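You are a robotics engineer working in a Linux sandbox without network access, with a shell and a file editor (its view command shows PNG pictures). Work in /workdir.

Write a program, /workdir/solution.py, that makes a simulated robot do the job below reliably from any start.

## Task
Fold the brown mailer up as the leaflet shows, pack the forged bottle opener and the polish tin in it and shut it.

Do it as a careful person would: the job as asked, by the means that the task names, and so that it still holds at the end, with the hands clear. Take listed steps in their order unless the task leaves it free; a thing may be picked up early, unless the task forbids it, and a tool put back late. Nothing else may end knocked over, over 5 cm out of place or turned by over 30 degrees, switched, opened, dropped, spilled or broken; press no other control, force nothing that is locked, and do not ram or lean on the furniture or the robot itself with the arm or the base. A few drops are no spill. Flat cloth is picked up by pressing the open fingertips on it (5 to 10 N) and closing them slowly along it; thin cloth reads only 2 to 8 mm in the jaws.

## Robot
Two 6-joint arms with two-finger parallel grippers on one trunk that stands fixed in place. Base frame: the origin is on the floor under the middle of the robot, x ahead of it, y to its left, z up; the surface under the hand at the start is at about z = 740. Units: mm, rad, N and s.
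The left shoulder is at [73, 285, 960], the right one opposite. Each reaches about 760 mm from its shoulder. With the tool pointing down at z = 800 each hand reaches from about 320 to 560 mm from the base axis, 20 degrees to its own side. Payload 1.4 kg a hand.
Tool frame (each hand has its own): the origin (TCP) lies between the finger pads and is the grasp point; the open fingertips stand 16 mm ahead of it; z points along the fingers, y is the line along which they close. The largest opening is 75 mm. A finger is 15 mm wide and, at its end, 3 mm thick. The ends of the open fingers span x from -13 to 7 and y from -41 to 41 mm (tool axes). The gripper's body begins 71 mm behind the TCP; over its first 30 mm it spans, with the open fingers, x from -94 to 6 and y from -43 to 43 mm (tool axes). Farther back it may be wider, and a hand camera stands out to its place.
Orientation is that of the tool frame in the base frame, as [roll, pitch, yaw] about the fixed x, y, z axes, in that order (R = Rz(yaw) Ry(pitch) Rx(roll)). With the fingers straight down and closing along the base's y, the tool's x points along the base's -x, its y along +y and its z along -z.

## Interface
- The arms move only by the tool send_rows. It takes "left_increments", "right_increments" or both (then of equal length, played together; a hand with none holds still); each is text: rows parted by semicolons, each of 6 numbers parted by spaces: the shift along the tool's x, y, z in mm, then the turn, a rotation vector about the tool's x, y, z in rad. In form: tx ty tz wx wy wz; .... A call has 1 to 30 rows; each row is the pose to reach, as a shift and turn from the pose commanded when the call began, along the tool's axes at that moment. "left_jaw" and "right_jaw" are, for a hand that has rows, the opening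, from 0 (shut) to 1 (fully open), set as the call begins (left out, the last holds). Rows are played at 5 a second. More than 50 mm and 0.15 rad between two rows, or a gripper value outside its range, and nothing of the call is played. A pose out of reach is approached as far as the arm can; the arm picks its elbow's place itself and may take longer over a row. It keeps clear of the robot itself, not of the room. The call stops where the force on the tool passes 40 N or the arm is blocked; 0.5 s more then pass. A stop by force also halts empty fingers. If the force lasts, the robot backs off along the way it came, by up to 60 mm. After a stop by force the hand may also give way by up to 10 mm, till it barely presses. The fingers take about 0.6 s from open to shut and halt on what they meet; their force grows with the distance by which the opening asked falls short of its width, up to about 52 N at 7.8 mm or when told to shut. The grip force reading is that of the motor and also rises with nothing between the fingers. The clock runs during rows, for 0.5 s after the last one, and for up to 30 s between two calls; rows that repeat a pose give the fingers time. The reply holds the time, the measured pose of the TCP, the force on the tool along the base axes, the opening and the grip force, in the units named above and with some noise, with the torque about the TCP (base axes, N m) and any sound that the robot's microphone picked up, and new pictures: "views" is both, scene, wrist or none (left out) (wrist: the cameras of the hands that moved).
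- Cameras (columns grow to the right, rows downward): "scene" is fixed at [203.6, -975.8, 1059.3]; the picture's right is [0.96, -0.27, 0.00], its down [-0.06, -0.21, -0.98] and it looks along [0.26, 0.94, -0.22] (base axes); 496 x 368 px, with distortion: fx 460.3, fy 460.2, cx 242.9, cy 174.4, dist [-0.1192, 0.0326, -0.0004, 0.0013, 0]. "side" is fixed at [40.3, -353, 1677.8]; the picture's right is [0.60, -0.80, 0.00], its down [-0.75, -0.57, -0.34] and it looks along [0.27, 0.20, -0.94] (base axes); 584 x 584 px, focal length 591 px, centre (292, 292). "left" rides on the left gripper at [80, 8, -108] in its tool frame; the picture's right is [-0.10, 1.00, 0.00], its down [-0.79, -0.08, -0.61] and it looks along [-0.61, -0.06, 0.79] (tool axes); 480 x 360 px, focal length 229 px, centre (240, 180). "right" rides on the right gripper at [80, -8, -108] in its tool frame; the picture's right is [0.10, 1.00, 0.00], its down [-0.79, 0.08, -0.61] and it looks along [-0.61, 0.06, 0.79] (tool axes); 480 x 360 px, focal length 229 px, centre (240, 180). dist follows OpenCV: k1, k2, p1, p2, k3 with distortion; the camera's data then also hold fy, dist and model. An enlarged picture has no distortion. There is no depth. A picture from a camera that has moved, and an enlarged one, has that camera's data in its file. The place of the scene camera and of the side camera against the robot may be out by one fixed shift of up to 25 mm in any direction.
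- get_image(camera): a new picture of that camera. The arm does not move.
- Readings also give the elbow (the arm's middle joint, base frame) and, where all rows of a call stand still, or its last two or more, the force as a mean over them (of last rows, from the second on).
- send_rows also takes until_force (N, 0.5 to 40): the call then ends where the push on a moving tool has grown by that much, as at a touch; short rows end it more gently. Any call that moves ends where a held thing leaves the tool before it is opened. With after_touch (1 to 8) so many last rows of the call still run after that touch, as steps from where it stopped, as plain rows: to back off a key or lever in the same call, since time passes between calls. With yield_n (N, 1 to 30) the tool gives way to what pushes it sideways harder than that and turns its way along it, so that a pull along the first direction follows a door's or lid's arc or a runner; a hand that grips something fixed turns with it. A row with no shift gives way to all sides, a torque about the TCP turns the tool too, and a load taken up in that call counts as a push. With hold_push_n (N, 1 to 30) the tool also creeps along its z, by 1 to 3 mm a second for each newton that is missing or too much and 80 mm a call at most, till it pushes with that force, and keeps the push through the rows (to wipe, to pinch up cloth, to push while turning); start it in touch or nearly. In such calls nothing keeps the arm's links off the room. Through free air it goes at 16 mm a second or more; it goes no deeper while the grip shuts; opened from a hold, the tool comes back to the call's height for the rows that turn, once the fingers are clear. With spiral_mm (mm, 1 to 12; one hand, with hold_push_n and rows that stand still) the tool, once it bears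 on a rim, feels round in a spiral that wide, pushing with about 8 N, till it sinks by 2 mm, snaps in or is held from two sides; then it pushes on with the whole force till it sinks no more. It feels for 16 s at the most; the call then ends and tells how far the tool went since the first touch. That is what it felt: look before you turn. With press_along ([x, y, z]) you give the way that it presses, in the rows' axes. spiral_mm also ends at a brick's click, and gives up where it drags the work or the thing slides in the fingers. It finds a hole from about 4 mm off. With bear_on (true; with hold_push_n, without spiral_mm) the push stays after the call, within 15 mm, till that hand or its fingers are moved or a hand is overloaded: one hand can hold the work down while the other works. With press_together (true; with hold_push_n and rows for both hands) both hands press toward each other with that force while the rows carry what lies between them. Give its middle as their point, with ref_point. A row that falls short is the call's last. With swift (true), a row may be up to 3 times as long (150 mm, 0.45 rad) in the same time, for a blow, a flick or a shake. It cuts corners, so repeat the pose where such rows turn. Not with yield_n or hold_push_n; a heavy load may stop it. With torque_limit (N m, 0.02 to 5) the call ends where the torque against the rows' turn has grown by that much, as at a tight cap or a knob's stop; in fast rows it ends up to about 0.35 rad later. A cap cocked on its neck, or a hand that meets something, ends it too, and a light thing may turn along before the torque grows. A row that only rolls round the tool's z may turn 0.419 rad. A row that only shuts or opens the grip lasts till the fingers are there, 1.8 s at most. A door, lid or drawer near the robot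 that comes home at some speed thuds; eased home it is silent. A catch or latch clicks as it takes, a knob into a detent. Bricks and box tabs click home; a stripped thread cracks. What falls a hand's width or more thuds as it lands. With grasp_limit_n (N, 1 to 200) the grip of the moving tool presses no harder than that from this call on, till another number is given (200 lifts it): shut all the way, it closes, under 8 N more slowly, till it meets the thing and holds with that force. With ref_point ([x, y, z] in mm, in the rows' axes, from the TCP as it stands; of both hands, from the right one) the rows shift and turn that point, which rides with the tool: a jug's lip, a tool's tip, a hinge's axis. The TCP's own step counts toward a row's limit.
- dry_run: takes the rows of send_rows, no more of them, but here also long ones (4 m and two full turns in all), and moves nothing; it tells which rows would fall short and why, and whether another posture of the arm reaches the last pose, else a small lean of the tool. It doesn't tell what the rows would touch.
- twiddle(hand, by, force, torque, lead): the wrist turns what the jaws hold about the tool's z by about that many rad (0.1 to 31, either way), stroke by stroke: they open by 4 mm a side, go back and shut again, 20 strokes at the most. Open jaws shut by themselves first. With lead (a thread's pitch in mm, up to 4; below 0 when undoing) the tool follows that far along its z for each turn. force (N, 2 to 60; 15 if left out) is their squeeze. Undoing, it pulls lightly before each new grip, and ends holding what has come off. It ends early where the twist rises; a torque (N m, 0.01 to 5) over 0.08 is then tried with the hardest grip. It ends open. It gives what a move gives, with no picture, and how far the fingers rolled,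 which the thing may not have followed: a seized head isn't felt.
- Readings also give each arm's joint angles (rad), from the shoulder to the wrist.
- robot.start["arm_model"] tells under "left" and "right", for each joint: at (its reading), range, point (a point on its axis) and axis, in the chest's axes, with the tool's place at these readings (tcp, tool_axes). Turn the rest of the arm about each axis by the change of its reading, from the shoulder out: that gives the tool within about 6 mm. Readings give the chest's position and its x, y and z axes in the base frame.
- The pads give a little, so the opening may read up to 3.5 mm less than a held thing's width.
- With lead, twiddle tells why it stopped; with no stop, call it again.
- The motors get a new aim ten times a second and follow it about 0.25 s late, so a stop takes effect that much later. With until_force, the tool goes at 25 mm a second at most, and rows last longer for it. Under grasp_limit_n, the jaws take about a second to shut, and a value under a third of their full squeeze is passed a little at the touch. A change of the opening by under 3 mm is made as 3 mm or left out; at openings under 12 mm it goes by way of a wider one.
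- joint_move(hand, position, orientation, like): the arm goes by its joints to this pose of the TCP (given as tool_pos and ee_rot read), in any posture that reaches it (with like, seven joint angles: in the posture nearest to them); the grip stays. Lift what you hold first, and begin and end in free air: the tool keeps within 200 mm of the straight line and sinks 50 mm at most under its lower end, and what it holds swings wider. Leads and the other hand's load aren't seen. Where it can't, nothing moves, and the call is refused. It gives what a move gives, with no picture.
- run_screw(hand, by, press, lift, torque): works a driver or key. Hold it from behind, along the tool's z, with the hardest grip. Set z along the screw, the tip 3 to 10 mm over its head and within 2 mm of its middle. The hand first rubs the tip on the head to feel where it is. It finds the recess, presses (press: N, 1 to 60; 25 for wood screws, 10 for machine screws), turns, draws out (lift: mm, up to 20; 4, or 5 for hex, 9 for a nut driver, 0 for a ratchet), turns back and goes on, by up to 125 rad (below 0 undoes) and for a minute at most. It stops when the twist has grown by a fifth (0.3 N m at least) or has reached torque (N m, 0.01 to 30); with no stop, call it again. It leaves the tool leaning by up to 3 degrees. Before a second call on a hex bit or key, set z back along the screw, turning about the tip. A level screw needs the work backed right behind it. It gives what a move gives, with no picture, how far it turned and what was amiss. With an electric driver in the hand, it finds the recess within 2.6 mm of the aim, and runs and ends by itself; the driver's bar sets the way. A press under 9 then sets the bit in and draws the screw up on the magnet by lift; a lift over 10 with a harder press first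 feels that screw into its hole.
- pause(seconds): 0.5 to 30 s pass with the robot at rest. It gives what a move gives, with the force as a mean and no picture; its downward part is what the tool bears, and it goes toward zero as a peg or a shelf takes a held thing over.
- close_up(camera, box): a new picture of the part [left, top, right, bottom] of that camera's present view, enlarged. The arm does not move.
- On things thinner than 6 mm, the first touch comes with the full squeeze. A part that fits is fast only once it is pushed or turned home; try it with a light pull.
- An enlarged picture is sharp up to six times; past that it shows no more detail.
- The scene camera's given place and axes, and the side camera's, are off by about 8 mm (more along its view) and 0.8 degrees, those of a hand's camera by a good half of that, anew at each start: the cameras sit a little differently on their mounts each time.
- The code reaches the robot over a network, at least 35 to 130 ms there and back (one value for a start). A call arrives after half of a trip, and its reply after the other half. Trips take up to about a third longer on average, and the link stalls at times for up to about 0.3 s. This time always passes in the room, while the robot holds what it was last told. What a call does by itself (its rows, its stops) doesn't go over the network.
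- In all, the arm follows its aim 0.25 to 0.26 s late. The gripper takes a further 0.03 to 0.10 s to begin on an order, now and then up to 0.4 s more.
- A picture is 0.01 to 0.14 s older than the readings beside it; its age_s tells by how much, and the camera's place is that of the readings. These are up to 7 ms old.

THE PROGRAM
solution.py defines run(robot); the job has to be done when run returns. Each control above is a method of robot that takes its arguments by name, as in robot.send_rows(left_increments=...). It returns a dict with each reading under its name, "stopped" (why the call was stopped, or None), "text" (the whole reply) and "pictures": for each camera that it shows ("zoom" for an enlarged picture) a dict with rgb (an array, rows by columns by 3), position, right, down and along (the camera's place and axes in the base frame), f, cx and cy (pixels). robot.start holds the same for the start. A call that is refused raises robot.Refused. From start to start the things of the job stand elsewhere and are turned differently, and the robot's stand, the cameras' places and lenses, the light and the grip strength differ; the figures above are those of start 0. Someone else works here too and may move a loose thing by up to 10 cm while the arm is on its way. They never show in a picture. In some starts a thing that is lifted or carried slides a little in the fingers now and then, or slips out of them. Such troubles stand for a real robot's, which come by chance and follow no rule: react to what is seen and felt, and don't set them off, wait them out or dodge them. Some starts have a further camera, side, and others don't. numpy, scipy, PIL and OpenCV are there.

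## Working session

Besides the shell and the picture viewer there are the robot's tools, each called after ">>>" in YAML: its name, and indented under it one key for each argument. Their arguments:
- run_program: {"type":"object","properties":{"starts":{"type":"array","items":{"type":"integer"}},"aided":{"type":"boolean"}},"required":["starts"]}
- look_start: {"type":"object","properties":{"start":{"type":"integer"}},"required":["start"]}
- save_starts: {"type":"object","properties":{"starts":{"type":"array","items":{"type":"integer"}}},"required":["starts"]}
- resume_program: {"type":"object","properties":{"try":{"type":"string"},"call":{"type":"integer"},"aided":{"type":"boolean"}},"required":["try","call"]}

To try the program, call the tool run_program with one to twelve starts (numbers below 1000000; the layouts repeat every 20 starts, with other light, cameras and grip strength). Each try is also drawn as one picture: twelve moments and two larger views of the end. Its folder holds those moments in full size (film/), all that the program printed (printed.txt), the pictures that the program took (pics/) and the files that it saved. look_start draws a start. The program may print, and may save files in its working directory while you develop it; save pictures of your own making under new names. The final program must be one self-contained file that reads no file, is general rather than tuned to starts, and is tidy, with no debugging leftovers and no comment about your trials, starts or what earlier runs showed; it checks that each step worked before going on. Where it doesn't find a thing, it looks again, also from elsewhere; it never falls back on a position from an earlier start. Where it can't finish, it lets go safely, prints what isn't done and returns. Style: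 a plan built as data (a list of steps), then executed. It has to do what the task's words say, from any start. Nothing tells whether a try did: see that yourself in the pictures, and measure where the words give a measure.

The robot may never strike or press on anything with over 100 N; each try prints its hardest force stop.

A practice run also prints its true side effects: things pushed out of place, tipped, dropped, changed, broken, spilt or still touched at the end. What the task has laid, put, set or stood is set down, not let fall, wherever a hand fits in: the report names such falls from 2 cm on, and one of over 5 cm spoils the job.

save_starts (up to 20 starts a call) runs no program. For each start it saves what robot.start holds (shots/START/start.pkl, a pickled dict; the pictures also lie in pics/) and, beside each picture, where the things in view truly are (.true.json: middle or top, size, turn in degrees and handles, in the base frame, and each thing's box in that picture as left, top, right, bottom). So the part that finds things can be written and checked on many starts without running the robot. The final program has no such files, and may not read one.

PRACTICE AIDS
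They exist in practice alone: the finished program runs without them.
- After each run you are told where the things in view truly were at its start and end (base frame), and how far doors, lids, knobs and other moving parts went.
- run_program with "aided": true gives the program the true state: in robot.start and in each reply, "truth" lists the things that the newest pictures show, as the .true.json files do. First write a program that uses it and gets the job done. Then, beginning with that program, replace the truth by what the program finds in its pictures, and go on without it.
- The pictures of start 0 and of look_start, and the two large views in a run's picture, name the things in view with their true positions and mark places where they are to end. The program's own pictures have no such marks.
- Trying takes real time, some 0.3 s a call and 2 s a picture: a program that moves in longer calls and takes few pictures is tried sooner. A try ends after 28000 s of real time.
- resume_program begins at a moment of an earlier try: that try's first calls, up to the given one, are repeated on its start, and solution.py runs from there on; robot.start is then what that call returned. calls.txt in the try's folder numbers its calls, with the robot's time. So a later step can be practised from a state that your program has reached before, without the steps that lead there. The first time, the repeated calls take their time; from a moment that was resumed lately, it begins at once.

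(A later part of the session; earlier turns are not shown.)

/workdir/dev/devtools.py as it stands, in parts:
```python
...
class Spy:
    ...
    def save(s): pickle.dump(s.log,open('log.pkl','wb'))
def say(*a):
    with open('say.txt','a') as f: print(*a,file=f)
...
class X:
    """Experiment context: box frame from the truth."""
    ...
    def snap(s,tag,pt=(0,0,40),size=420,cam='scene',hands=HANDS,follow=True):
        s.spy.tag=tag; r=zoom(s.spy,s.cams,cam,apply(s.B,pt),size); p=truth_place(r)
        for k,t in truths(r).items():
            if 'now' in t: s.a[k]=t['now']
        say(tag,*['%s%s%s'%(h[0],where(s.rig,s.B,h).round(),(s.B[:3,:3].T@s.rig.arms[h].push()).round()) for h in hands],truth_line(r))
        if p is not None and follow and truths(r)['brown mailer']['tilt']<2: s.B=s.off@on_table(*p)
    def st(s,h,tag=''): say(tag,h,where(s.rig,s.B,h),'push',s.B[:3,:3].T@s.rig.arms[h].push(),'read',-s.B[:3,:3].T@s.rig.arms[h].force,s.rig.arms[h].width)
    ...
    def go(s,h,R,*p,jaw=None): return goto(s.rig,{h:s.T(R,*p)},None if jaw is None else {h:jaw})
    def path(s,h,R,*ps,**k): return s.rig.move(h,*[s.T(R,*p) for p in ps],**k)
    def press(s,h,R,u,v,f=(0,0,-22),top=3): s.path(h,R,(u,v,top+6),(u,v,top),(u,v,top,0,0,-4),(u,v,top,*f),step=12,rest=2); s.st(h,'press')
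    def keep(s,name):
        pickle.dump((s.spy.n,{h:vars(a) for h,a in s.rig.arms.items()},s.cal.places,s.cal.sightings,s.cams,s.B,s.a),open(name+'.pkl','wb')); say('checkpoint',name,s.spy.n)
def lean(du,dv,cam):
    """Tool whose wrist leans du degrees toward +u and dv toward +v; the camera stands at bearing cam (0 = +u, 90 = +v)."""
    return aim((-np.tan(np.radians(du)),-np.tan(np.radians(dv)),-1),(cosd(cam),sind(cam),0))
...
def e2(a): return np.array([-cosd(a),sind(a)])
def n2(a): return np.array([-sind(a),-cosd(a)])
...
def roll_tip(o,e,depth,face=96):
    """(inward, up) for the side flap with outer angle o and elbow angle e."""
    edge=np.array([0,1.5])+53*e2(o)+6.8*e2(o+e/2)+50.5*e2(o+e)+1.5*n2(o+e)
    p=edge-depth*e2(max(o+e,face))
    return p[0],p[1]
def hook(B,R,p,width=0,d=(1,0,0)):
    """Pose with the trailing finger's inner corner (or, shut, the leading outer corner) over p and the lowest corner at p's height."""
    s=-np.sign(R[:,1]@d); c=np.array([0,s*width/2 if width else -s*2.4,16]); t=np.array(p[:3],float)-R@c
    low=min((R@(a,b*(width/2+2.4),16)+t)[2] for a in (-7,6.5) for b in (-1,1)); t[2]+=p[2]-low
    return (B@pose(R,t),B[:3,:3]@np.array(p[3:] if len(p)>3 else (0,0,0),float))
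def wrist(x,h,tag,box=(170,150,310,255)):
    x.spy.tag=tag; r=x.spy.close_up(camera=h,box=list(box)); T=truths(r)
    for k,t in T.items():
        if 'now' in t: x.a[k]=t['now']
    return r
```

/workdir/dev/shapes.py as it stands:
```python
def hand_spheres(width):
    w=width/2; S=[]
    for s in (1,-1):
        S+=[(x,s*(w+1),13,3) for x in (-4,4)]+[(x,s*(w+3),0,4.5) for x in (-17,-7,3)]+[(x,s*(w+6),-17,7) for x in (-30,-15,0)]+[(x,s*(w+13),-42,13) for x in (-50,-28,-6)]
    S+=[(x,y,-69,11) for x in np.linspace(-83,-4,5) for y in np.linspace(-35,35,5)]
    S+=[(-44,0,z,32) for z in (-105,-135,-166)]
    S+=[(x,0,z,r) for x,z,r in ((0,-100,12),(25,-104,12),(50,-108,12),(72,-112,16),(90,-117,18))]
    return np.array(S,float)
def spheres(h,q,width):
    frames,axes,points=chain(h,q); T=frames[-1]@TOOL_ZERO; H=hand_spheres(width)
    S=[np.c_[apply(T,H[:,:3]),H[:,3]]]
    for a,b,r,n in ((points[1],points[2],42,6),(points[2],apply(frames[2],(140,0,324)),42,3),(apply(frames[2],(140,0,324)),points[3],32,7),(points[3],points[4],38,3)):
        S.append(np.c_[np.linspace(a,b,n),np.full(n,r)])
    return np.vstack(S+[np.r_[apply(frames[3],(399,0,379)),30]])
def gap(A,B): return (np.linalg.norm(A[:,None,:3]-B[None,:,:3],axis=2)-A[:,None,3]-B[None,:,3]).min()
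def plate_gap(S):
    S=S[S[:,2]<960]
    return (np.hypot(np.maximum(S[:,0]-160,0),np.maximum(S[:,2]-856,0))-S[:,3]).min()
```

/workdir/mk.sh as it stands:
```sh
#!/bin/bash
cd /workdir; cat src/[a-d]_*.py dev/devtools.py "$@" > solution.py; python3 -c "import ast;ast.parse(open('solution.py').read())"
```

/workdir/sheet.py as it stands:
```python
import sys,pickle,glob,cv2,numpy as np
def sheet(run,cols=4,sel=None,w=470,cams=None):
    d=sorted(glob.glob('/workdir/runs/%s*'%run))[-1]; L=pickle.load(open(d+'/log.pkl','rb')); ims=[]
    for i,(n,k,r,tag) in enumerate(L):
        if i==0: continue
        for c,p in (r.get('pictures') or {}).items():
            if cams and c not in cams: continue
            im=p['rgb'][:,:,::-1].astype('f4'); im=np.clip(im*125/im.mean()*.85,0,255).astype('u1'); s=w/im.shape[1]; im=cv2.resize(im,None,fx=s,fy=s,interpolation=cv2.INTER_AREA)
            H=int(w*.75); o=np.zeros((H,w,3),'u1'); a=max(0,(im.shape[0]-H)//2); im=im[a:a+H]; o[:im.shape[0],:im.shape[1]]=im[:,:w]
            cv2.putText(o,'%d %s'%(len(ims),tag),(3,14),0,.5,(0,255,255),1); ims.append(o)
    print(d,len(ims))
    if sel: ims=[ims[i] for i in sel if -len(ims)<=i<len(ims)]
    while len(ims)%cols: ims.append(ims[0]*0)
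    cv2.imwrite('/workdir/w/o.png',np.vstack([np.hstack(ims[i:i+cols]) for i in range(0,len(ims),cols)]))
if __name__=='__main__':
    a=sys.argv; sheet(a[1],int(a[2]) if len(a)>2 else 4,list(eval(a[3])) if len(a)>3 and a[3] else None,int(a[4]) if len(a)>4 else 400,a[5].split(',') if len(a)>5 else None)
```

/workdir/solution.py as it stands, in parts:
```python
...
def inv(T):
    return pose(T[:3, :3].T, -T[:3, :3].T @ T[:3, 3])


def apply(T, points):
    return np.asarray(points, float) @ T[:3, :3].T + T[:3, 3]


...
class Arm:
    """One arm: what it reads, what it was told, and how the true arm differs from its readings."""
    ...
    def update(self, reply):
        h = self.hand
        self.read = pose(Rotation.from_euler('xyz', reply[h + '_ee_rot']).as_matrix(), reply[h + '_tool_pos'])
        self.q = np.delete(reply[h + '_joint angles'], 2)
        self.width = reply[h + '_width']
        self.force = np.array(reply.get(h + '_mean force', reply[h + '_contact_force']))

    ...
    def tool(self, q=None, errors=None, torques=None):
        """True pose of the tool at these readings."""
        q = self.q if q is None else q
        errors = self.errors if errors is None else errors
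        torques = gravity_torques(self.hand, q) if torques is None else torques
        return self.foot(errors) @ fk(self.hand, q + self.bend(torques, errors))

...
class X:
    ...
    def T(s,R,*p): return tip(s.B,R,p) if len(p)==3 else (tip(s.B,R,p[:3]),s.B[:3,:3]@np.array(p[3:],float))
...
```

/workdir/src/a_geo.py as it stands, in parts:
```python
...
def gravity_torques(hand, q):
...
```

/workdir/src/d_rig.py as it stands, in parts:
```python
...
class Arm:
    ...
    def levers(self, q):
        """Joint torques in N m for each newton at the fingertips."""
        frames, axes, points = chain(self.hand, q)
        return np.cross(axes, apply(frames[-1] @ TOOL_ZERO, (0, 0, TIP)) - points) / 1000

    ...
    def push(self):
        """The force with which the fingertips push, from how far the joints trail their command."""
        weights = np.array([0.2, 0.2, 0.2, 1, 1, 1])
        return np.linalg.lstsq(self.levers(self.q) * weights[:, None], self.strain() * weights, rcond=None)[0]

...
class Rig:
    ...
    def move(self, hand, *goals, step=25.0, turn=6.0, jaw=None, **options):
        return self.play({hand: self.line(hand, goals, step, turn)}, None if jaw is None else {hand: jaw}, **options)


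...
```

```bash
cd /workdir; cat > dev/x17.py <<'E'
def run(robot):
    x=X(robot,'/workdir/runs/008_start4/state.pkl'); rig=x.rig
    try:
        RH=lean(40,20,-60); W=30; R=lean(-12,-25,270); P=6; D=3
        x.go('left',R,-215,0,80,jaw=W); x.go('right',RH,160,5,80,jaw=0); x.go('right',RH,10,5,30); x.press('right',RH,10,5,(-2,0,-24))
        def M(*ps,**k): rig.move('left',*[hook(x.B,R,p,W) for p in ps],**k)
        def S(t): x.snap(t,(-100,0,40),200,hands=['left']); wrist(x,'left',t,(150,90,330,225))
        def Q(o,e,f,fw=0,depth=3,dy=0,face=90):
            i,w=roll_tip(o,e,depth,face); return (-98.2+i-dy,0,max(w,0),f,0,fw)
        M((-215,0,40),jaw=W); M((-215,0,5),(-215,0,0,0,0,-D),step=12,rest=2)
        M((-208,0,0,2,0,-D),(-208,0,0,P,0,1-D),step=3,rest=2)
        M((-208,0,2,P,0,0),(-207.5,0,7,P,0,1),Q(2,13,5,1),Q(8,22,5,1),Q(18,30,4),Q(30,38,3),Q(42,45,2),step=6); S('lifted')
        M((-185,0,75),(-215,0,60),step=12,rest=1)
        x.keep('flap')
        R=lean(0,-25,270)
        def L(W,*ps,**k):
            for i in range(2):
                if x.path('left',R,*[(p[0]-W/2,0,p[1]-3,*((p[2],0,p[3]) if len(p)>2 else (0,0,0))) for p in ps],jaw=W,**k): break
        def Q(o,e,r=33):
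            p=np.array([-98.2,1.5])+53*e2(o)+6.8*e2(o+e/2)+r*e2(o+e)+1.5*n2(o+e); return tuple(p)
        W=50
        L(W,(-175,90),(-225,90),step=25); L(W,(-222,30),step=20)
        L(W,(-200,33),(-185,54,1,0),(-165,72,1,0),(-140,86,2,0),(-112,93,2,0),step=8); S('upright')
        L(W,(*Q(80,45),2,-1),(*Q(84,65),2,-2),(*Q(86,88),1,-3),(*Q(87,110),1,-4),step=8); S('110')
        x.keep('over')
        for e in (122,138,154):
            u,w=Q(89,e); W=u+100; L(W,(u,w,3,-4),step=8); S('%d'%e)
        u,w=Q(90,175); x.path('left',R,(-95,0,w-3,3,0,-2),jaw=0,rest=8,grasp_limit_n=30); x.st('left'); S('pinched')
        x.keep('pinched')
        x.path('left',R,(-95,0,w-3),jaw=25,rest=6); S('opened')
    finally: x.keep('end'); x.spy.save()
E
./mk.sh dev/x17.py; python3 dev/mock.py 008 10
```

```text
ok 18 calls 40 s
```

>>> resume_program:
  try: "008_start4"
  call: 10
  aided: true

```text
start 4: the program ran to its end; ended at 73 s after 34 calls; force stops 0; side effects: wares box is still touched; picture: runs/034_start4/film.png
truly, at the start (base frame, mm): brown mailer middle [350.0, -43.0, 741.0], turned -95.0 degrees; forged bottle opener middle [582.0, -356.0, 750.0], turned -98.0 degrees; brown mailer inside top [354.0, -43.0, 743.0], turned -95.0 degrees; polish tin middle [524.0, 154.0, 750.0], turned -44.0 degrees; brown mailer left inner wall middle [365.0, 141.0, 741.0], turned to 0.0 degrees (shut 90.0, open 0.0); brown mailer right inner wall middle [335.0, -227.0, 741.0], turned to 0.0 degrees (shut 90.0, open 0.0); brown mailer left wall top middle [362.0, 111.0, 741.0], turned to 0.0 degrees (shut 90.0, open 0.0); brown mailer right wall top middle [337.0, -197.0, 741.0], turned to 0.0 degrees (shut 90.0, open 0.0); brown mailer left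 front ear middle [278.0, 83.0, 741.0], turned to -0.0 degrees (shut 90.0, open 0.0); brown mailer left outer wall middle [360.0, 82.0, 741.0], turned to -0.0 degrees (shut 90.0, open 0.0); brown mailer right front ear middle [259.0, -156.0, 741.0], turned to -0.0 degrees (shut 90.0, open 0.0); brown mailer right outer wall middle [340.0, -168.0, 741.0], turned to -0.0 degrees (shut 90.0, open 0.0); brown mailer left back ear middle [441.0, 70.0, 741.0], turned to 0.0 degrees (shut 90.0, open 0.0)
truly, at the end (base frame, mm): brown mailer middle [349.0, -43.0, 741.0], turned -95.0 degrees; forged bottle opener middle [582.0, -356.0, 750.0], turned -98.0 degrees; brown mailer inside top [353.0, -43.0, 743.0], turned -95.0 degrees; polish tin middle [524.0, 154.0, 750.0], turned -44.0 degrees; brown mailer left outer wall middle [360.0, 82.0, 742.0], turned to 1.0 degrees (shut 90.0, open 0.0); brown mailer left wall top middle [362.0, 112.0, 742.0], turned to -0.5 degrees (shut 90.0, open 0.0); brown mailer back wall middle [432.0, -49.0, 741.0], turned to 0.0 degrees (shut 90.0, open 0.0); brown mailer left front ear middle [278.0, 83.0, 742.0], turned to 0.0 degrees (shut 90.0, open 0.0); brown mailer left inner wall middle [364.0, 141.0, 742.0], turned to -0.5 degrees (shut 90.0, open 0.0); brown mailer front wall middle [267.0, -36.0, 742.0], turned to 0.0 degrees (shut 90.0, open 0.0); brown mailer left back ear middle [441.0, 70.0, 742.0], turned to 0.0 degrees (shut 90.0, open 0.0); brown mailer right outer wall middle [339.0, -167.0, 741.0], turned to 0.0 degrees (shut 90.0, open 0.0); brown mailer right back ear middle [421.0, -168.0, 742.0], turned to 0.0 degrees (shut 90.0, open 0.0); brown mailer right wall top middle [337.0, -197.0, 742.0], turned to -0.0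 degrees (shut 90.0, open 0.0); brown mailer right front ear middle [258.0, -155.0, 742.0], turned to 0.0 degrees (shut 90.0, open 0.0); brown mailer lid middle [513.0, -56.0, 742.0], turned to -0.0 degrees (shut 90.0, open 0.0)
truly, parts that move: brown mailer left inner wall turns from 90 (shut) to 0 (open) degrees: 0 at the start, -0.6 to 0 on the way, -0.5 at the end; brown mailer right inner wall turns from 90 (shut) to 0 (open) degrees: 0 at the start, 0 to 0 on the way, -0 at the end; brown mailer left wall top turns from 90 (shut) to 0 (open) degrees: 0 at the start, -0.5 to 0 on the way, -0.5 at the end; brown mailer right wall top turns from 90 (shut) to 0 (open) degrees: 0 at the start, 0 to 0 on the way, -0 at the end; brown mailer left front ear turns from 90 (shut) to 0 (open) degrees: -0 at the start, -0 to -0 on the way, 0 at the end; brown mailer left outer wall turns from 90 (shut) to 0 (open) degrees: -0 at the start, -0 to 1 on the way, 1 at the end; brown mailer right front ear turns from 90 (shut) to 0 (open) degrees: -0 at the start, -0 to -0 on the way, 0 at the end; brown mailer right outer wall turns from 90 (shut) to 0 (open) degrees: -0 at the start, -0 to -0 on the way, 0 at the end
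```

```bash
cd /workdir; cat runs/034*/say.txt; python3 sheet.py 034 8 '[0,2,4,6,8,10,12,14,1,3,5,7,9,11,13,15]' 240
```

```text
press right [8.2 1.6 6.7] push [  0.4   1.2 -22.3] read [ -3.6  -3.3 -26.8] 0.0
lifted l[-122.    0.   99.][-0.  0. -0.] [350.0, -43.0, 741.0] yaw -95 tilt 0 | Louter 1
checkpoint flap 21
upright l[-129.    0.   95.][ 0.  1. -2.] [350.0, -43.0, 741.0] yaw -95 tilt 0 | Louter 1
110 l[-89.  -5.  48.][ 0.  1. -3.] [350.0, -43.0, 741.0] yaw -95 tilt 0 | Louter 1
checkpoint over 29
122 l[-76.  -5.  40.][ 0.  0. -1.] [350.0, -43.0, 741.0] yaw -95 tilt 0 | Louter 1
138 l[-76.  -5.  31.][ 0.  0. -0.] [349.0, -43.0, 741.0] yaw -95 tilt 0 | Louter 1
154 l[-81.  -4.  26.][ 1.  1. -2.] [349.0, -43.0, 741.0] yaw -95 tilt 0 | Louter 1
 left [-85.2  -0.5  21.9] push [ 0.1 -0.1  0.4] read [-0.6 -0.5 -0.6] 0.0
pinched l[-85.  -1.  22.][ 0. -0.  0.] [349.0, -43.0, 741.0] yaw -95 tilt 0 | Louter 1
checkpoint pinched 41
opened l[-95.  -1.  21.][-0. -0.  1.] [349.0, -43.0, 741.0] yaw -95 tilt 0 | Louter 1
checkpoint end 44
/workdir/runs/034_start4 16
```

View /workdir/w/o.png

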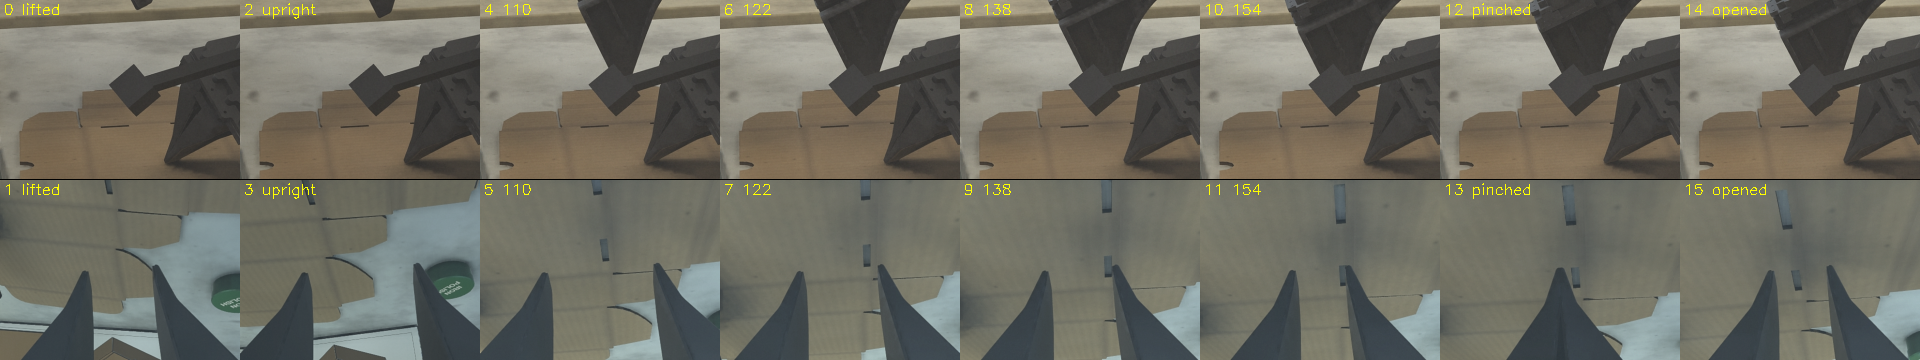

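```bash
cd /workdir; cat > w/trace.py <<'E'
import sys,pickle,glob,runpy,numpy as np
G=runpy.run_path('/workdir/solution.py'); globals().update({k:v for k,v in G.items() if not k.startswith('__')})
d=sorted(glob.glob('/workdir/runs/%s*'%sys.argv[1]))[-1]; L=pickle.load(open(d+'/log.pkl','rb'))
st=pickle.load(open(d+'/'+sys.argv[2]+'.pkl','rb')); h=sys.argv[3]; B=st[5]
a=Arm(h); a.errors=st[1][h]['errors']
for i,(n,k,r,tag) in enumerate(L[:int(sys.argv[4])]):
    if 'left_joint angles' not in r or (h+'_increments' not in k): continue
    a.update(r); T=inv(B)@a.tool(); w=a.width/2
    print(i,n,len(k[h+'_increments'].split(';')),'corners',*[apply(T,(x,y,16)) for x in (-7,6.5) for y in (-w,w)],'F',-B[:3,:3].T@a.force,r['t'])
E
python3 w/trace.py 034 flap left 12; python3 w/trace.py 031 flap left 8
```

```text
1 send_rows 9 corners [-199.5    6.    88.9] [-229.4    6.3   82.7] [-198.5   -6.3   83.4] [-228.4   -6.    77.3] F [-0.1 -2.6  0.3] 35.1
5 send_rows 3 corners [-184.6    7.1   52.9] [-214.4    7.4   46.6] [-183.5   -5.2   47.5] [-213.3   -4.9   41.1] F [ 1.5 -0.2 -1.5] 43.2
6 send_rows 6 corners [-187.3    2.4   10.6] [-217.1    2.4    4.5] [-186.2  -10.     5.3] [-216.1   -9.9   -0.8] F [ 0.8  2.5 -7.6] 44.9
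7 send_rows 6 corners [-175.9    2.    11.6] [-205.9    2.4    5. ] [-174.9  -10.4    6.4] [-204.9  -10.    -0.2] F [ 5.  -0.  -5.3] 46.7
8 send_rows 23 corners [-108.     7.   105.7] [-137.6    7.7   98.4] [-106.9   -5.3  100.2] [-136.5   -4.6   92.9] F [1.3 1.  0.1] 51.9
11 send_rows 8 corners [-187.     6.2   71.9] [-216.9    6.1   65.5] [-185.8   -6.1   66.5] [-215.7   -6.2   60.1] F [-0.8  0.  -0.9] 54.1
1 send_rows 8 corners [-185.1    4.8   51.4] [-214.5    4.7   45.2] [-184.    -7.5   46. ] [-213.3   -7.6   39.8] F [ 0.9 -0.6 -0.8] 162.9
2 send_rows 6 corners [-187.5   -0.2    9.9] [-216.9   -0.5    4. ] [-186.3  -12.6    4.7] [-215.7  -12.9   -1.3] F [  1.1   2.7 -10.2] 164.7
3 send_rows 6 corners [-176.1   -0.8   11.5] [-205.9   -0.8    5. ] [-175.   -13.2    6.3] [-204.8  -13.2   -0.2] F [ 6.6  3.3 -5.1] 166.4
4 send_rows 23 corners [-111.8    5.4  103.2] [-141.1    5.4   96.5] [-110.5   -6.9   97.7] [-139.8   -6.9   91.1] F [ 2.3  1.7 -0.3] 171.6
7 send_rows 8 corners [-185.     3.8   72.9] [-214.3    3.6   66.7] [-183.7   -8.5   67.5] [-213.1   -8.8   61.3] F [-0.5 -0.4 -1. ] 173.9
```

```bash
cd /workdir; cat dev/x12.py dev/x13.py; cut -c1-170 runs/029*/say.txt | head -40; cut -c1-170 runs/030*/say.txt | head -30
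```

```text
def run(robot):
    x=X(robot,'/workdir/runs/028_start4/ear.pkl'); rig=x.rig
    try:
        W=30; box=(228,135,308,195)
        def M(*ps,**k): rig.move('left',*[hook(x.B,R,p,W) for p in ps],**k)
        def A(): return ' '.join('%.1f'%x.a.get('left '+k,0) for k in ('outer wall','wall top','inner wall'))
        for n,(lu,lv,P,D,mode) in enumerate([(-12,-25,6,3,'steps'),(-12,0,6,3,'steps')]+[(lu,lv,P,D,m) for lu,lv in ((-12,-25),(-12,0),(-22,0)) for P,D in ((6,3),(10,3),(10,6)) for m in ('fast',)]):
            R=lean(lu,lv,270)
            M((-215,0,40),jaw=W); M((-215,0,5),(-215,0,0,0,0,-D),step=12,rest=2)
            if mode=='steps': wrist(x,'left','down',box)
            M((-208,0,0,2,0,-D),(-208,0,0,P,0,1-D),step=3,rest=2); x.st('left')
            if mode=='steps':
                wrist(x,'left','in',box)
                for w,f in ((0,0),(2,0),(5,1),(15,1)): M((-208,0,w,P,0,f)); wrist(x,'left','w %d'%w,box); x.st('left',A())
            else:
                M((-208,0,2,P,0,0),(-207.5,0,7,P,0,1),(-206.5,0,16,P*.8,0,1)); x.snap('',hands=[]); say('   ==>',lu,lv,P,D,A())
            M((-218,0,15),(-218,0,30),(-195,0,30),(-195,0,3,0,0,-3),(-195,0,20),rest=0)
    finally: x.spy.save()
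def run(robot):
    x=X(robot,'/workdir/runs/028_start4/ear.pkl'); rig=x.rig
    try:
        W=30; box=(208,120,328,210)
        def M(*ps,**k): rig.move('left',*[hook(x.B,R,p,W) for p in ps],**k)
        def A(): return ' '.join('%.1f'%x.a.get('left '+k,0) for k in ('outer wall','wall top','inner wall'))
        def Q(o,e,f,fw=0,depth=3,dy=0,face=90):
            i,w=roll_tip(o,e,depth,face); return (-98.2+i-dy,0,max(w,0),f,0,fw)
        R=lean(-12,-25,270); P=6; D=3
        M((-215,0,40),jaw=W); M((-215,0,5),(-215,0,0,0,0,-D),step=12,rest=2)
        M((-208,0,0,2,0,-D),(-208,0,0,P,0,1-D),step=3,rest=2)
        M((-208,0,2,P,0,0),(-207.5,0,7,P,0,1),Q(2,13,5,1))
        for q in (Q(8,22,5,1),Q(18,30,4),Q(30,38,3),Q(42,45,2)):
            wrist(x,'left','',box); x.snap('',(-150,0,50),250,hands=[]); x.st('left',A()); say(np.round(q,1)); M(q,step=15)
        wrist(x,'left','',box); x.snap('',(-150,0,50),250,hands=[]); x.st('left',A())
    finally: x.spy.save()
 left [-192.6   -7.5    4.9] push [ 6.8  2.1 -5.1] read [ 6.4  0.7 -5.5] 30.5
0.0 0.6 -0.0 left [-193.1   -8.8    3.9] push [ 6.5  2.1 -1.9] read [ 5.9  2.9 -4.4] 30.5
0.2 0.6 -0.0 left [-193.2   -8.2    5. ] push [5.4 0.7 1.7] read [ 2.8 -1.1  4. ] 30.5
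1.6 0.6 -0.0 left [-192.9   -9.3    6.9] push [4.6 0.2 5.3] read [ 4.4 -0.3  1.9] 30.5
4.7 3.5 3.1 left [-192.3   -9.3   18.7] push [ 6.   2.  -0.3] read [4.  0.5 1.6] 30.5
 left [-192.3   -2.3    3.1] push [ 5.4  0.4 -0.8] read [ 4.9 -0.3 -0.5] 30.5
0.2 0.7 0.7 left [-191.9   -2.6    3. ] push [5.3 0.5 1.3] read [6.5 1.  0.2] 30.5
0.8 0.7 0.7 left [-192.1   -3.     3.7] push [4.8 0.5 3.1] read [ 5.3 -2.2  0.9] 30.5
2.8 1.1 0.7 left [-192.3   -3.1    8. ] push [5.3 0.3 2.1] read [ 5.4 -1.1  1.6] 30.5
5.2 3.9 3.4 left [-191.4   -3.2   17.8] push [4.9 0.6 2.6] read [ 4.5 -0.2  1.2] 30.2
 left [-192.4   -7.     5.4] push [ 6.9  2.3 -5.9] read [ 4.9  1.4 -2.7] 30.5
 [347.0, -42.0, 741.0] yaw -95 tilt 0 | front 78, Lfront ear 79, Linner 3, Louter 5, Lwall top 4
   ==> -12 -25 6 3 5.0 3.5 3.0
 left [-193.    -8.9    4.8] push [11.5  3.4 -6.8] read [ 8.7  2.7 -0.4] 30.7
 [347.0, -42.0, 741.0] yaw -96 tilt 0 | front 78, Lfront ear 79, Linner 5, Louter 4, Lwall top 5
   ==> -12 -25 10 3 4.0 5.0 4.6
 left [-201.   -11.5    3.1] push [ 14.4   3.9 -12.6] read [ 11.3   3.1 -19.5] 30.7
 [347.0, -42.0, 741.0] yaw -96 tilt 0 | front 78, Lfront ear 79, Linner 4, Louter 4, Lwall top 4
   ==> -12 -25 10 6 4.1 4.5 4.1
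 left [-192.2   -1.9    2.8] push [ 5.3  0.2 -0.4] read [ 6.5 -2.2 -1.3] 30.5
 [346.0, -42.0, 741.0] yaw -96 tilt 0 | front 78, Lfront ear 79, Linner 3, Louter 5, Lwall top 4
   ==> -12 0 6 3 5.3 3.9 3.3
 left [-191.8   -2.2    2.8] push [ 9.1  0.1 -0.2] read [ 9.5  0.9 -0. ] 30.7
 [346.0, -43.0, 741.0] yaw -95 tilt 0 | front 78, Lfront ear 79, Linner 4, Louter 5, Lwall top 5
   ==> -12 0 10 3 5.0 4.7 4.2
 left [-191.7   -2.7    2.7] push [ 9.   0.4 -2.7] read [ 8.5  1.5 -3.1] 30.7
 [346.0, -43.0, 741.0] yaw -95 tilt 0 | front 78, Lfront ear 79, Linner 5, Louter 4, Lwall top 5
   ==> -12 0 10 6 4.1 5.4 4.9
 left [-192.8   -2.2    6. ] push [ 4.9  0.1 -0.5] read [ 5.  -2.   0.2] 30.5
 [345.0, -43.0, 741.0] yaw -96 tilt 0 | front 78, Lfront ear 79, Linner 4, Louter 6, Lwall top 4
   ==> -22 0 6 3 5.5 4.3 3.7
 left [-192.4   -2.8    6. ] push [ 8.8  0.2 -0.3] read [ 9.8 -1.8  0.7] 30.7
 [345.0, -43.0, 741.0] yaw -96 tilt 0 | front 78, Lfront ear 79, Linner 5, Louter 3, Lwall top 6
   ==> -22 0 10 3 3.4 5.5 5.1
 left [-192.2   -2.9    5.5] push [ 8.2  0.3 -2.1] read [ 9.6 -2.1 -5.8] 30.5
 [345.0, -44.0, 741.0] yaw -95 tilt 0 | front 78, Lfront ear 79, Linner 5, Louter 4, Lwall top 5
   ==> -22 0 10 6 3.6 5.3 4.9
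 [348.0, -42.0, 741.0] yaw -95 tilt 0 | front 78, Lfront ear 79, Linner 2, Louter 4, Lwall top 2
3.7 2.2 1.8 left [-193.2   -9.2   14.2] push [ 3.5 -0.4  6.6] read [4.2 1.  1.8] 30.5
[-201.6    0.    32.     5.     0.     1. ]
 [348.0, -42.0, 741.0] yaw -95 tilt 0 | front 78, Lfront ear 79, Linner 8, Louter 8, Lwall top 8
7.9 8.5 7.8 left [-188.9   -9.4   33.3] push [4.4 0.4 4.3] read [5.5 1.1 1. ] 30.5
[-189.2    0.    55.1    4.     0.     0. ]
 [348.0, -42.0, 741.0] yaw -95 tilt 0 | front 78, Lfront ear 79, Linner 14, Louter 16, Lwall top 15
16.1 14.8 13.6 left [-176.4   -8.3   55.9] push [ 2.9 -0.1  4.9] read [4.8 0.3 0.2] 30.2
[-168.9    0.    76.4    3.     0.     0. ]
 [348.0, -42.0, 741.0] yaw -95 tilt 0 | front 78, Lfront ear 79, Linner 12, Louter 34, Lwall top 18
34.2 18.2 12.1 left [-153.5   -3.6   81.1] push [2.5 0.6 0.7] read [ 2.1 -0.7  1.3] 30.0
[-144.7    0.    90.5    2.     0.     0. ]
 [348.0, -42.0, 741.0] yaw -95 tilt 0 | front 78, Lfront ear 79, Linner 9, Louter 54, Lwall top 15
54.3 14.7 8.8 left [-126.7   -2.4   97.7] push [ 1.5  1.  -1.7] read [2.5 0.9 0.9] 30.0
```

```bash
cd /workdir; python3 - <<'E'
s=open('dev/x17.py').read()
s=s.replace("M((-208,0,2,P,0,0),(-207.5,0,7,P,0,1),Q(2,13,5,1),Q(8,22,5,1),Q(18,30,4),Q(30,38,3),Q(42,45,2),step=6); S('lifted')",
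"M((-208,0,2,P,0,0),(-207.5,0,7,P,0,1),Q(1,16,P,1),Q(3,28,P-1,1),Q(8,40,P-2),step=8); S('lift 1'); M(Q(18,50,5),Q(30,55,3),Q(40,58,2),step=10); S('lifted')").replace("P=6","P=9")
open('dev/x17.py','w').write(s)
E
./mk.sh dev/x17.py
```

```text
(no output)
```

>>> resume_program:
  try: "008_start4"
  call: 10
  aided: true

```text
start 4: the program ran to its end; ended at 73 s after 37 calls; force stops 0; side effects: wares box is still touched; picture: runs/035_start4/film.png
truly, at the start (base frame, mm): brown mailer middle [350.0, -43.0, 741.0], turned -95.0 degrees; forged bottle opener middle [582.0, -356.0, 750.0], turned -98.0 degrees; brown mailer inside top [354.0, -43.0, 743.0], turned -95.0 degrees; polish tin middle [524.0, 154.0, 750.0], turned -44.0 degrees; brown mailer left inner wall middle [365.0, 141.0, 741.0], turned to 0.0 degrees (shut 90.0, open 0.0); brown mailer right inner wall middle [335.0, -227.0, 741.0], turned to 0.0 degrees (shut 90.0, open 0.0); brown mailer left wall top middle [362.0, 111.0, 741.0], turned to 0.0 degrees (shut 90.0, open 0.0); brown mailer right wall top middle [337.0, -197.0, 741.0], turned to 0.0 degrees (shut 90.0, open 0.0); brown mailer left front ear middle [278.0, 83.0, 741.0], turned to -0.0 degrees (shut 90.0, open 0.0); brown mailer left outer wall middle [360.0, 82.0, 741.0], turned to -0.0 degrees (shut 90.0, open 0.0); brown mailer right front ear middle [259.0, -156.0, 741.0], turned to -0.0 degrees (shut 90.0, open 0.0); brown mailer right outer wall middle [340.0, -168.0, 741.0], turned to -0.0 degrees (shut 90.0, open 0.0); brown mailer left back ear middle [441.0, 70.0, 741.0], turned to 0.0 degrees (shut 90.0, open 0.0)
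truly, at the end (base frame, mm): brown mailer middle [349.0, -43.0, 741.0], turned -95.0 degrees; forged bottle opener middle [582.0, -356.0, 750.0], turned -98.0 degrees; brown mailer inside top [353.0, -43.0, 743.0], turned -95.0 degrees; polish tin middle [524.0, 154.0, 750.0], turned -44.0 degrees; brown mailer left outer wall middle [360.0, 82.0, 742.0], turned to 0.9 degrees (shut 90.0, open 0.0); brown mailer left wall top middle [362.0, 112.0, 742.0], turned to -0.0 degrees (shut 90.0, open 0.0); brown mailer back wall middle [432.0, -49.0, 741.0], turned to 0.0 degrees (shut 90.0, open 0.0); brown mailer left front ear middle [278.0, 83.0, 742.0], turned to 0.0 degrees (shut 90.0, open 0.0); brown mailer front wall middle [267.0, -36.0, 742.0], turned to 0.1 degrees (shut 90.0, open 0.0); brown mailer left inner wall middle [364.0, 141.0, 742.0], turned to -0.7 degrees (shut 90.0, open 0.0); brown mailer left back ear middle [441.0, 70.0, 742.0], turned to 0.0 degrees (shut 90.0, open 0.0); brown mailer right outer wall middle [339.0, -167.0, 742.0], turned to 0.1 degrees (shut 90.0, open 0.0); brown mailer right back ear middle [421.0, -168.0, 742.0], turned to 0.0 degrees (shut 90.0, open 0.0); brown mailer right wall top middle [337.0, -197.0, 742.0], turned to -0.0 degrees (shut 90.0, open 0.0); brown mailer right front ear middle [258.0, -155.0, 742.0], turned to 0.0 degrees (shut 90.0, open 0.0); brown mailer lid middle [513.0, -56.0, 742.0], turned to -0.0 degrees (shut 90.0, open 0.0)
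truly, parts that move: brown mailer left inner wall turns from 90 (shut) to 0 (open) degrees: 0 at the start, -0.8 to 0 on the way, -0.7 at the end; brown mailer right inner wall turns from 90 (shut) to 0 (open) degrees: 0 at the start, 0 to 0 on the way, -0 at the end; brown mailer left wall top turns from 90 (shut) to 0 (open) degrees: 0 at the start, -0.1 to 0 on the way, -0 at the end; brown mailer right wall top turns from 90 (shut) to 0 (open) degrees: 0 at the start, 0 to 0 on the way, -0 at the end; brown mailer left front ear turns from 90 (shut) to 0 (open) degrees: -0 at the start, -0 to -0 on the way, 0 at the end; brown mailer left outer wall turns from 90 (shut) to 0 (open) degrees: -0 at the start, -0 to 0.9 on the way, 0.9 at the end; brown mailer right front ear turns from 90 (shut) to 0 (open) degrees: -0 at the start, -0 to -0 on the way, 0 at the end; brown mailer right outer wall turns from 90 (shut) to 0 (open) degrees: -0 at the start, -0 to 0.1 on the way, 0.1 at the end
```

```bash
cd /workdir; cat runs/035*/say.txt; python3 sheet.py 035 9 '[0,2,4,6,8,10,12,14,16,1,3,5,7,9,11,13,15,17]' 220
```

```text
press right [8.2 1.6 6.7] push [  0.4   1.2 -22.3] read [ -3.6  -3.3 -26.8] 0.0
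lift 1 l[-158.   -2.   57.][1. 0. 0.] [350.0, -43.0, 741.0] yaw -95 tilt 0 | 
lifted l[-115.    1.   97.][-0. -0.  0.] [350.0, -43.0, 741.0] yaw -95 tilt 0 | 
checkpoint flap 24
upright l[-129.    2.   95.][-0. -0. -0.] [350.0, -43.0, 741.0] yaw -95 tilt 0 | 
110 l[-89.  -5.  48.][ 1.  1. -3.] [349.0, -43.0, 741.0] yaw -95 tilt 0 | 
checkpoint over 32
122 l[-74.  -4.  41.][ 0.  1. -2.] [349.0, -43.0, 741.0] yaw -95 tilt 0 | 
138 l[-76.  -5.  34.][ 1.  1. -4.] [349.0, -43.0, 741.0] yaw -95 tilt 0 | 
154 l[-79.  -3.  27.][ 0.  1. -3.] [349.0, -43.0, 741.0] yaw -95 tilt 0 | 
 left [-84.3  -0.9  22.9] push [ 0.2  0.5 -1.4] read [-0.   0.5  0. ] 0.0
pinched l[-84.  -1.  23.][ 0.  0. -1.] [349.0, -43.0, 741.0] yaw -95 tilt 0 | 
checkpoint pinched 44
opened l[-95.  -2.  22.][ 0.  1. -1.] [349.0, -43.0, 741.0] yaw -95 tilt 0 | 
checkpoint end 47
/workdir/runs/035_start4 18
```

View /workdir/w/o.png

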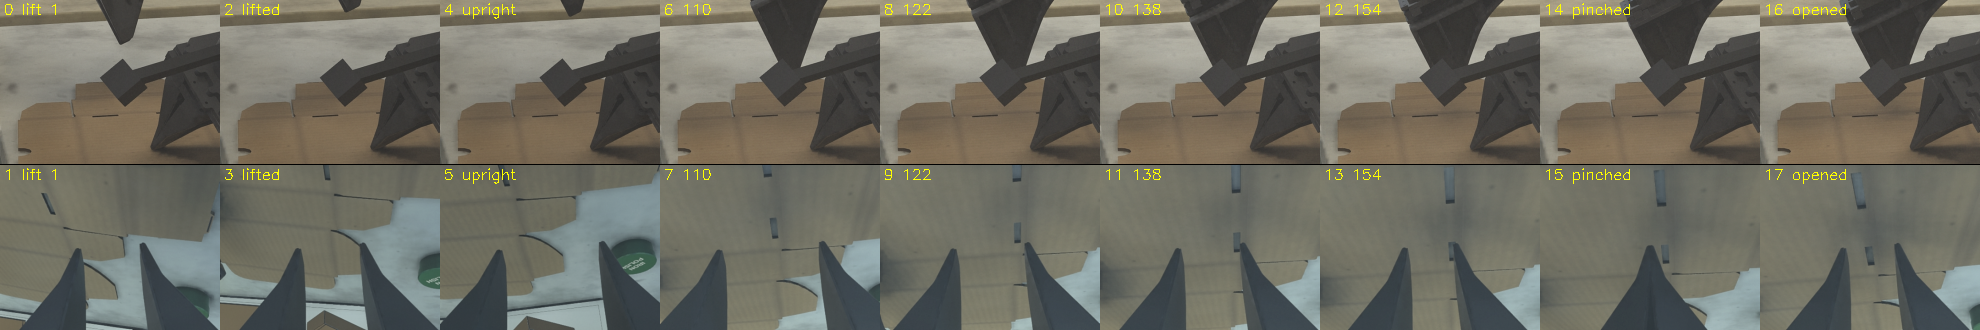

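```bash
cd /workdir; cat > dev/x18.py <<'E'
def run(robot):
    x=X(robot,'/workdir/runs/008_start4/state.pkl'); rig=x.rig
    try:
        RH=lean(40,20,-60); W=30; R=lean(-12,-25,270); box=(232,140,296,188)
        x.go('left',R,-215,0,80,jaw=W); x.go('right',RH,160,5,80,jaw=0); x.go('right',RH,10,5,30); x.press('right',RH,10,5,(-2,0,-24)); x.keep('held')
        def M(*ps,**k): rig.move('left',*[hook(x.B,R,p,W) for p in ps],**k)
        def A(): return ' '.join('%.1f'%x.a.get('left '+k,0) for k in ('outer wall','wall top','inner wall'))
        def C():
            a=rig.arms['left']; T=inv(x.B)@a.tool(torques=gravity_torques('left',a.q)-a.levers(a.q)@a.push())
            c=[apply(T,(i,j*a.width/2,16)) for i in (-7,6.5) for j in (-1,1)]; return min(c,key=lambda p:p[2]+.3*p[0]),x.B[:3,:3].T@a.push()
        for n,(lu,lv,P,D) in enumerate([(-12,-25,9,3),(-12,0,9,3)]):
            R=lean(lu,lv,270)
            M((-215,0,30),jaw=W); M((-215,0,5),(-215,0,0,0,0,-D),step=12,rest=2); wrist(x,'left','down',box); say('down',*C())
            M((-208,0,0,2,0,-D),(-208,0,0,P,0,1-D),step=3,rest=2); wrist(x,'left','in',box); say('in',*C(),A())
            for w,f in ((0,0),(2,0),(5,1),(15,1)): M((-208,0,w,P,0,f)); wrist(x,'left','w %d'%w,box); say(w,*C(),A())
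            M((-218,0,15),(-218,0,30),rest=0)
        for lu,lv,P,D in [(lu,lv,P,3) for lu,lv in ((-12,-25),(-25,-25),(-12,0),(-25,0),(-35,0),(-4,0)) for P in (6,10,15)]:
            R=lean(lu,lv,270)
            M((-215,0,30),jaw=W,rest=0); M((-215,0,5),(-215,0,0,0,0,-D),step=12,rest=2)
            M((-208,0,0,2,0,-D),(-208,0,0,P,0,1-D),step=3,rest=2); c=C()
            M((-208,0,2,P,0,0),(-207.5,0,7,P,0,1),(-206.5,0,15,P,0,1),step=6); say((lu,lv,P,D),*c,'->',*C())
            M((-218,0,15),(-218,0,30),rest=0)
    finally: x.keep('end'); x.spy.save()
E
./mk.sh dev/x18.py; python3 dev/mock.py 008 10
```

```text
ok 110 calls 168 s
```

>>> resume_program:
  try: "008_start4"
  call: 10
  aided: true

```text
start 4: the program ran to its end; ended at 197 s after 122 calls; force stops 1, the hardest at 40 N; side effects: wares box is still touched; picture: runs/036_start4/film.png
truly, at the start (base frame, mm): brown mailer middle [350.0, -43.0, 741.0], turned -95.0 degrees; forged bottle opener middle [582.0, -356.0, 750.0], turned -98.0 degrees; brown mailer inside top [354.0, -43.0, 743.0], turned -95.0 degrees; polish tin middle [524.0, 154.0, 750.0], turned -44.0 degrees; brown mailer left inner wall middle [365.0, 141.0, 741.0], turned to 0.0 degrees (shut 90.0, open 0.0); brown mailer right inner wall middle [335.0, -227.0, 741.0], turned to 0.0 degrees (shut 90.0, open 0.0); brown mailer left wall top middle [362.0, 111.0, 741.0], turned to 0.0 degrees (shut 90.0, open 0.0); brown mailer right wall top middle [337.0, -197.0, 741.0], turned to 0.0 degrees (shut 90.0, open 0.0); brown mailer left front ear middle [278.0, 83.0, 741.0], turned to -0.0 degrees (shut 90.0, open 0.0); brown mailer left outer wall middle [360.0, 82.0, 741.0], turned to -0.0 degrees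 (shut 90.0, open 0.0); brown mailer right front ear middle [259.0, -156.0, 741.0], turned to -0.0 degrees (shut 90.0, open 0.0); brown mailer right outer wall middle [340.0, -168.0, 741.0], turned to -0.0 degrees (shut 90.0, open 0.0); brown mailer left back ear middle [441.0, 70.0, 741.0], turned to 0.0 degrees (shut 90.0, open 0.0)
truly, at the end (base frame, mm): brown mailer middle [346.0, -71.0, 741.0], turned -95.0 degrees; forged bottle opener middle [582.0, -356.0, 750.0], turned -98.0 degrees; brown mailer inside top [349.0, -71.0, 743.0], turned -95.0 degrees; polish tin middle [524.0, 154.0, 750.0], turned -44.0 degrees; brown mailer left inner wall middle [361.0, 113.0, 742.0], turned to -0.0 degrees (shut 90.0, open 0.0); brown mailer back wall middle [428.0, -78.0, 742.0], turned to 0.0 degrees (shut 90.0, open 0.0); brown mailer front wall middle [263.0, -64.0, 742.0], turned to 0.2 degrees (shut 90.0, open 0.0); brown mailer left wall top middle [359.0, 83.0, 742.0], turned to -0.0 degrees (shut 90.0, open 0.0); brown mailer left outer wall middle [356.0, 54.0, 742.0], turned to 0.0 degrees (shut 90.0, open 0.0); brown mailer right outer wall middle [335.0, -195.0, 741.0], turned to 0.0 degrees (shut 90.0, open 0.0); brown mailer left back ear middle [437.0, 41.0, 742.0], turned to 0.0 degrees (shut 90.0, open 0.0); brown mailer left front ear middle [274.0, 55.0, 742.0], turned to 0.0 degrees (shut 90.0, open 0.0); brown mailer right back ear middle [417.0, -197.0, 742.0], turned to 0.1 degrees (shut 90.0, open 0.0); brown mailer right front ear middle [254.0, -183.0, 742.0], turned to 0.0 degrees (shut 90.0, open 0.0); brown mailer right wall top middle [332.0, -225.0, 741.0], turned to 0.0 degrees (shut 90.0, open 0.0); brown mailer lid middle [509.0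, -85.0, 742.0], turned to -0.0 degrees (shut 90.0, open 0.0)
truly, parts that move: brown mailer left inner wall turns from 90 (shut) to 0 (open) degrees: 0 at the start, 0 to 5.7 on the way, -0 at the end; brown mailer right inner wall turns from 90 (shut) to 0 (open) degrees: 0 at the start, 0 to 0 on the way, 0 at the end; brown mailer left wall top turns from 90 (shut) to 0 (open) degrees: 0 at the start, -0.1 to 6.1 on the way, -0 at the end; brown mailer right wall top turns from 90 (shut) to 0 (open) degrees: 0 at the start, 0 to 0 on the way, 0 at the end; brown mailer left front ear turns from 90 (shut) to 0 (open) degrees: -0 at the start, -0 to -0 on the way, 0 at the end; brown mailer left outer wall turns from 90 (shut) to 0 (open) degrees: -0 at the start, -0 to 5.9 on the way, 0 at the end; brown mailer right front ear turns from 90 (shut) to 0 (open) degrees: -0 at the start, -0 to -0 on the way, 0 at the end; brown mailer right outer wall turns from 90 (shut) to 0 (open) degrees: -0 at the start, -0 to 0.2 on the way, 0 at the end
```

```bash
cd /workdir; cat runs/036*/say.txt; python3 sheet.py 036 6 '' 320
```

```text
press right [7.9 2.  7. ] push [  0.3   1.3 -22.4] read [ -3.9  -3.1 -27. ] 0.0
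checkpoint held 14
down [-215.9  -10.8   -0.2] [ 1.3  1.8 -6.2]
in [-206.9  -13.1   -0.7] [ 9.6  2.  -4.4] 0.0 -0.0 -0.0
0 [-207.5  -12.9   -0.4] [10.2  2.7 -4.3] 0.1 -0.0 -0.0
2 [-207.7  -13.7    0.2] [ 9.1  1.6 -0.4] 0.6 -0.0 -0.0
5 [-208.1  -13.6    4. ] [10.1  2.5 -2.6] 1.9 0.8 0.6
15 [-206.7  -14.1   13.1] [8.7 1.6 0.4] 3.1 4.7 4.3
down [-216.2    5.    -0.6] [-0.2  0.3 -1.4]
in [-207.3    2.9   -0.6] [ 8.2  1.  -0.2] 0.4 0.6 0.8
0 [-207.4    2.    -0.6] [8.2 1.  1.6] 0.5 0.6 0.8
2 [-207.9    3.3    1. ] [8.2 0.7 2. ] 1.1 0.6 0.8
5 [-207.4    2.4    5.8] [8.8 0.8 0.6] 2.9 1.6 1.2
15 [-205.4    2.7   16.7] [ 8.5  1.  -0.2] 4.0 6.1 5.7
(-12, -25, 6, 3) [-206.7  -11.9    0.1] [ 6.9  2.1 -6. ] -> [-206.6  -12.7   14.9] [ 7.8  3.2 -4.9]
  !! 50 stopped in row 6 (left hand): the force on the tool passed its limit at 40 N (the readings are from after the stop); the commanded pose is now the measured one []
(-12, -25, 10, 3) [-211.9  -13.3   -0.9] [-0.2 -0.1  0.8] -> [-189.1   -9.9   16.9] [ 3.6 -0.   3.7]
(-12, -25, 15, 3) [-163.4   -7.6   11.1] [-0.7 -0.5  1.9] -> [-157.6   -0.1   31.6] [-0.4 -0.3  0.9]
(-25, -25, 6, 3) [-194.1  -13.2    5.3] [ 3.2  1.9 -5.1] -> [-187.8   -5.7   23.5] [-1.3 -0.9  1.6]
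(-25, -25, 10, 3) [-184.4  -14.6    6.1] [-2.7 -1.   4.9] -> [-177.4   -8.6   25.3] [-6.1 -2.8  8. ]
(-25, -25, 15, 3) [-171.4  -15.1   15.2] [ 0.9  0.2 -1.2] -> [-166.   -12.1   32.4] [-3.  -1.2  3.4]
(-12, 0, 6, 3) [-193.1    5.1   -0.1] [-0.7  0.8  2.9] -> [-188.1    6.9   17. ] [-1.4  0.1  3.8]
(-12, 0, 10, 3) [-177.6    9.     5.9] [-0.7  0.2  0.4] -> [-174.7    9.4   22.4] [-0.8  0.2  1.3]
(-12, 0, 15, 3) [-165.     9.3    9.6] [-0.2  0.4  0.6] -> [-161.6    9.8   25.8] [-1.   0.1  2.4]
(-25, 0, 6, 3) [-195.1    6.7    4.5] [0.  0.1 0. ] -> [-189.4    7.1   21.7] [-1.3  0.2  1.9]
(-25, 0, 10, 3) [-184.7    4.5    9. ] [ 0.   0.5 -0. ] -> [-179.8    6.    26. ] [-1.3  0.3  2. ]
(-25, 0, 15, 3) [-172.2    4.1   13.8] [-1.2  0.5  1.6] -> [-168.3    5.7   32.1] [-0.9  0.2  1.5]
(-35, 0, 6, 3) [-198.4    3.5    5.4] [ 0.9  0.5 -0.8] -> [-191.3    5.    23.4] [-2.1 -0.2  2.2]
(-35, 0, 10, 3) [-189.7    6.2   12.7] [ 2.8 -0.2 -3.3] -> [-184.8    5.5   29.3] [ 0.6 -0.1 -0.2]
(-35, 0, 15, 3) [-178.9    2.7   17.1] [ 0.4  0.2 -0.5] -> [-173.8    4.4   36.3] [-0.2 -0.3  0.2]
(-4, 0, 6, 3) [-190.     8.8    1.2] [ 0.4  0.3 -1. ] -> [-187.3    8.7   16.4] [-0.2  0.2  1.6]
(-4, 0, 10, 3) [-188.5    7.5    2. ] [ 4.1  0.3 -1.9] -> [-175.4   10.7   18.4] [ 0.  -0.   1.2]
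(-4, 0, 15, 3) [-172.7   10.3    4. ] [ 4.4  0.4 -0.9] -> [-158.9   13.3   21.1] [-0.5 -0.2  2.3]
checkpoint end 132
/workdir/runs/036_start4 12
```

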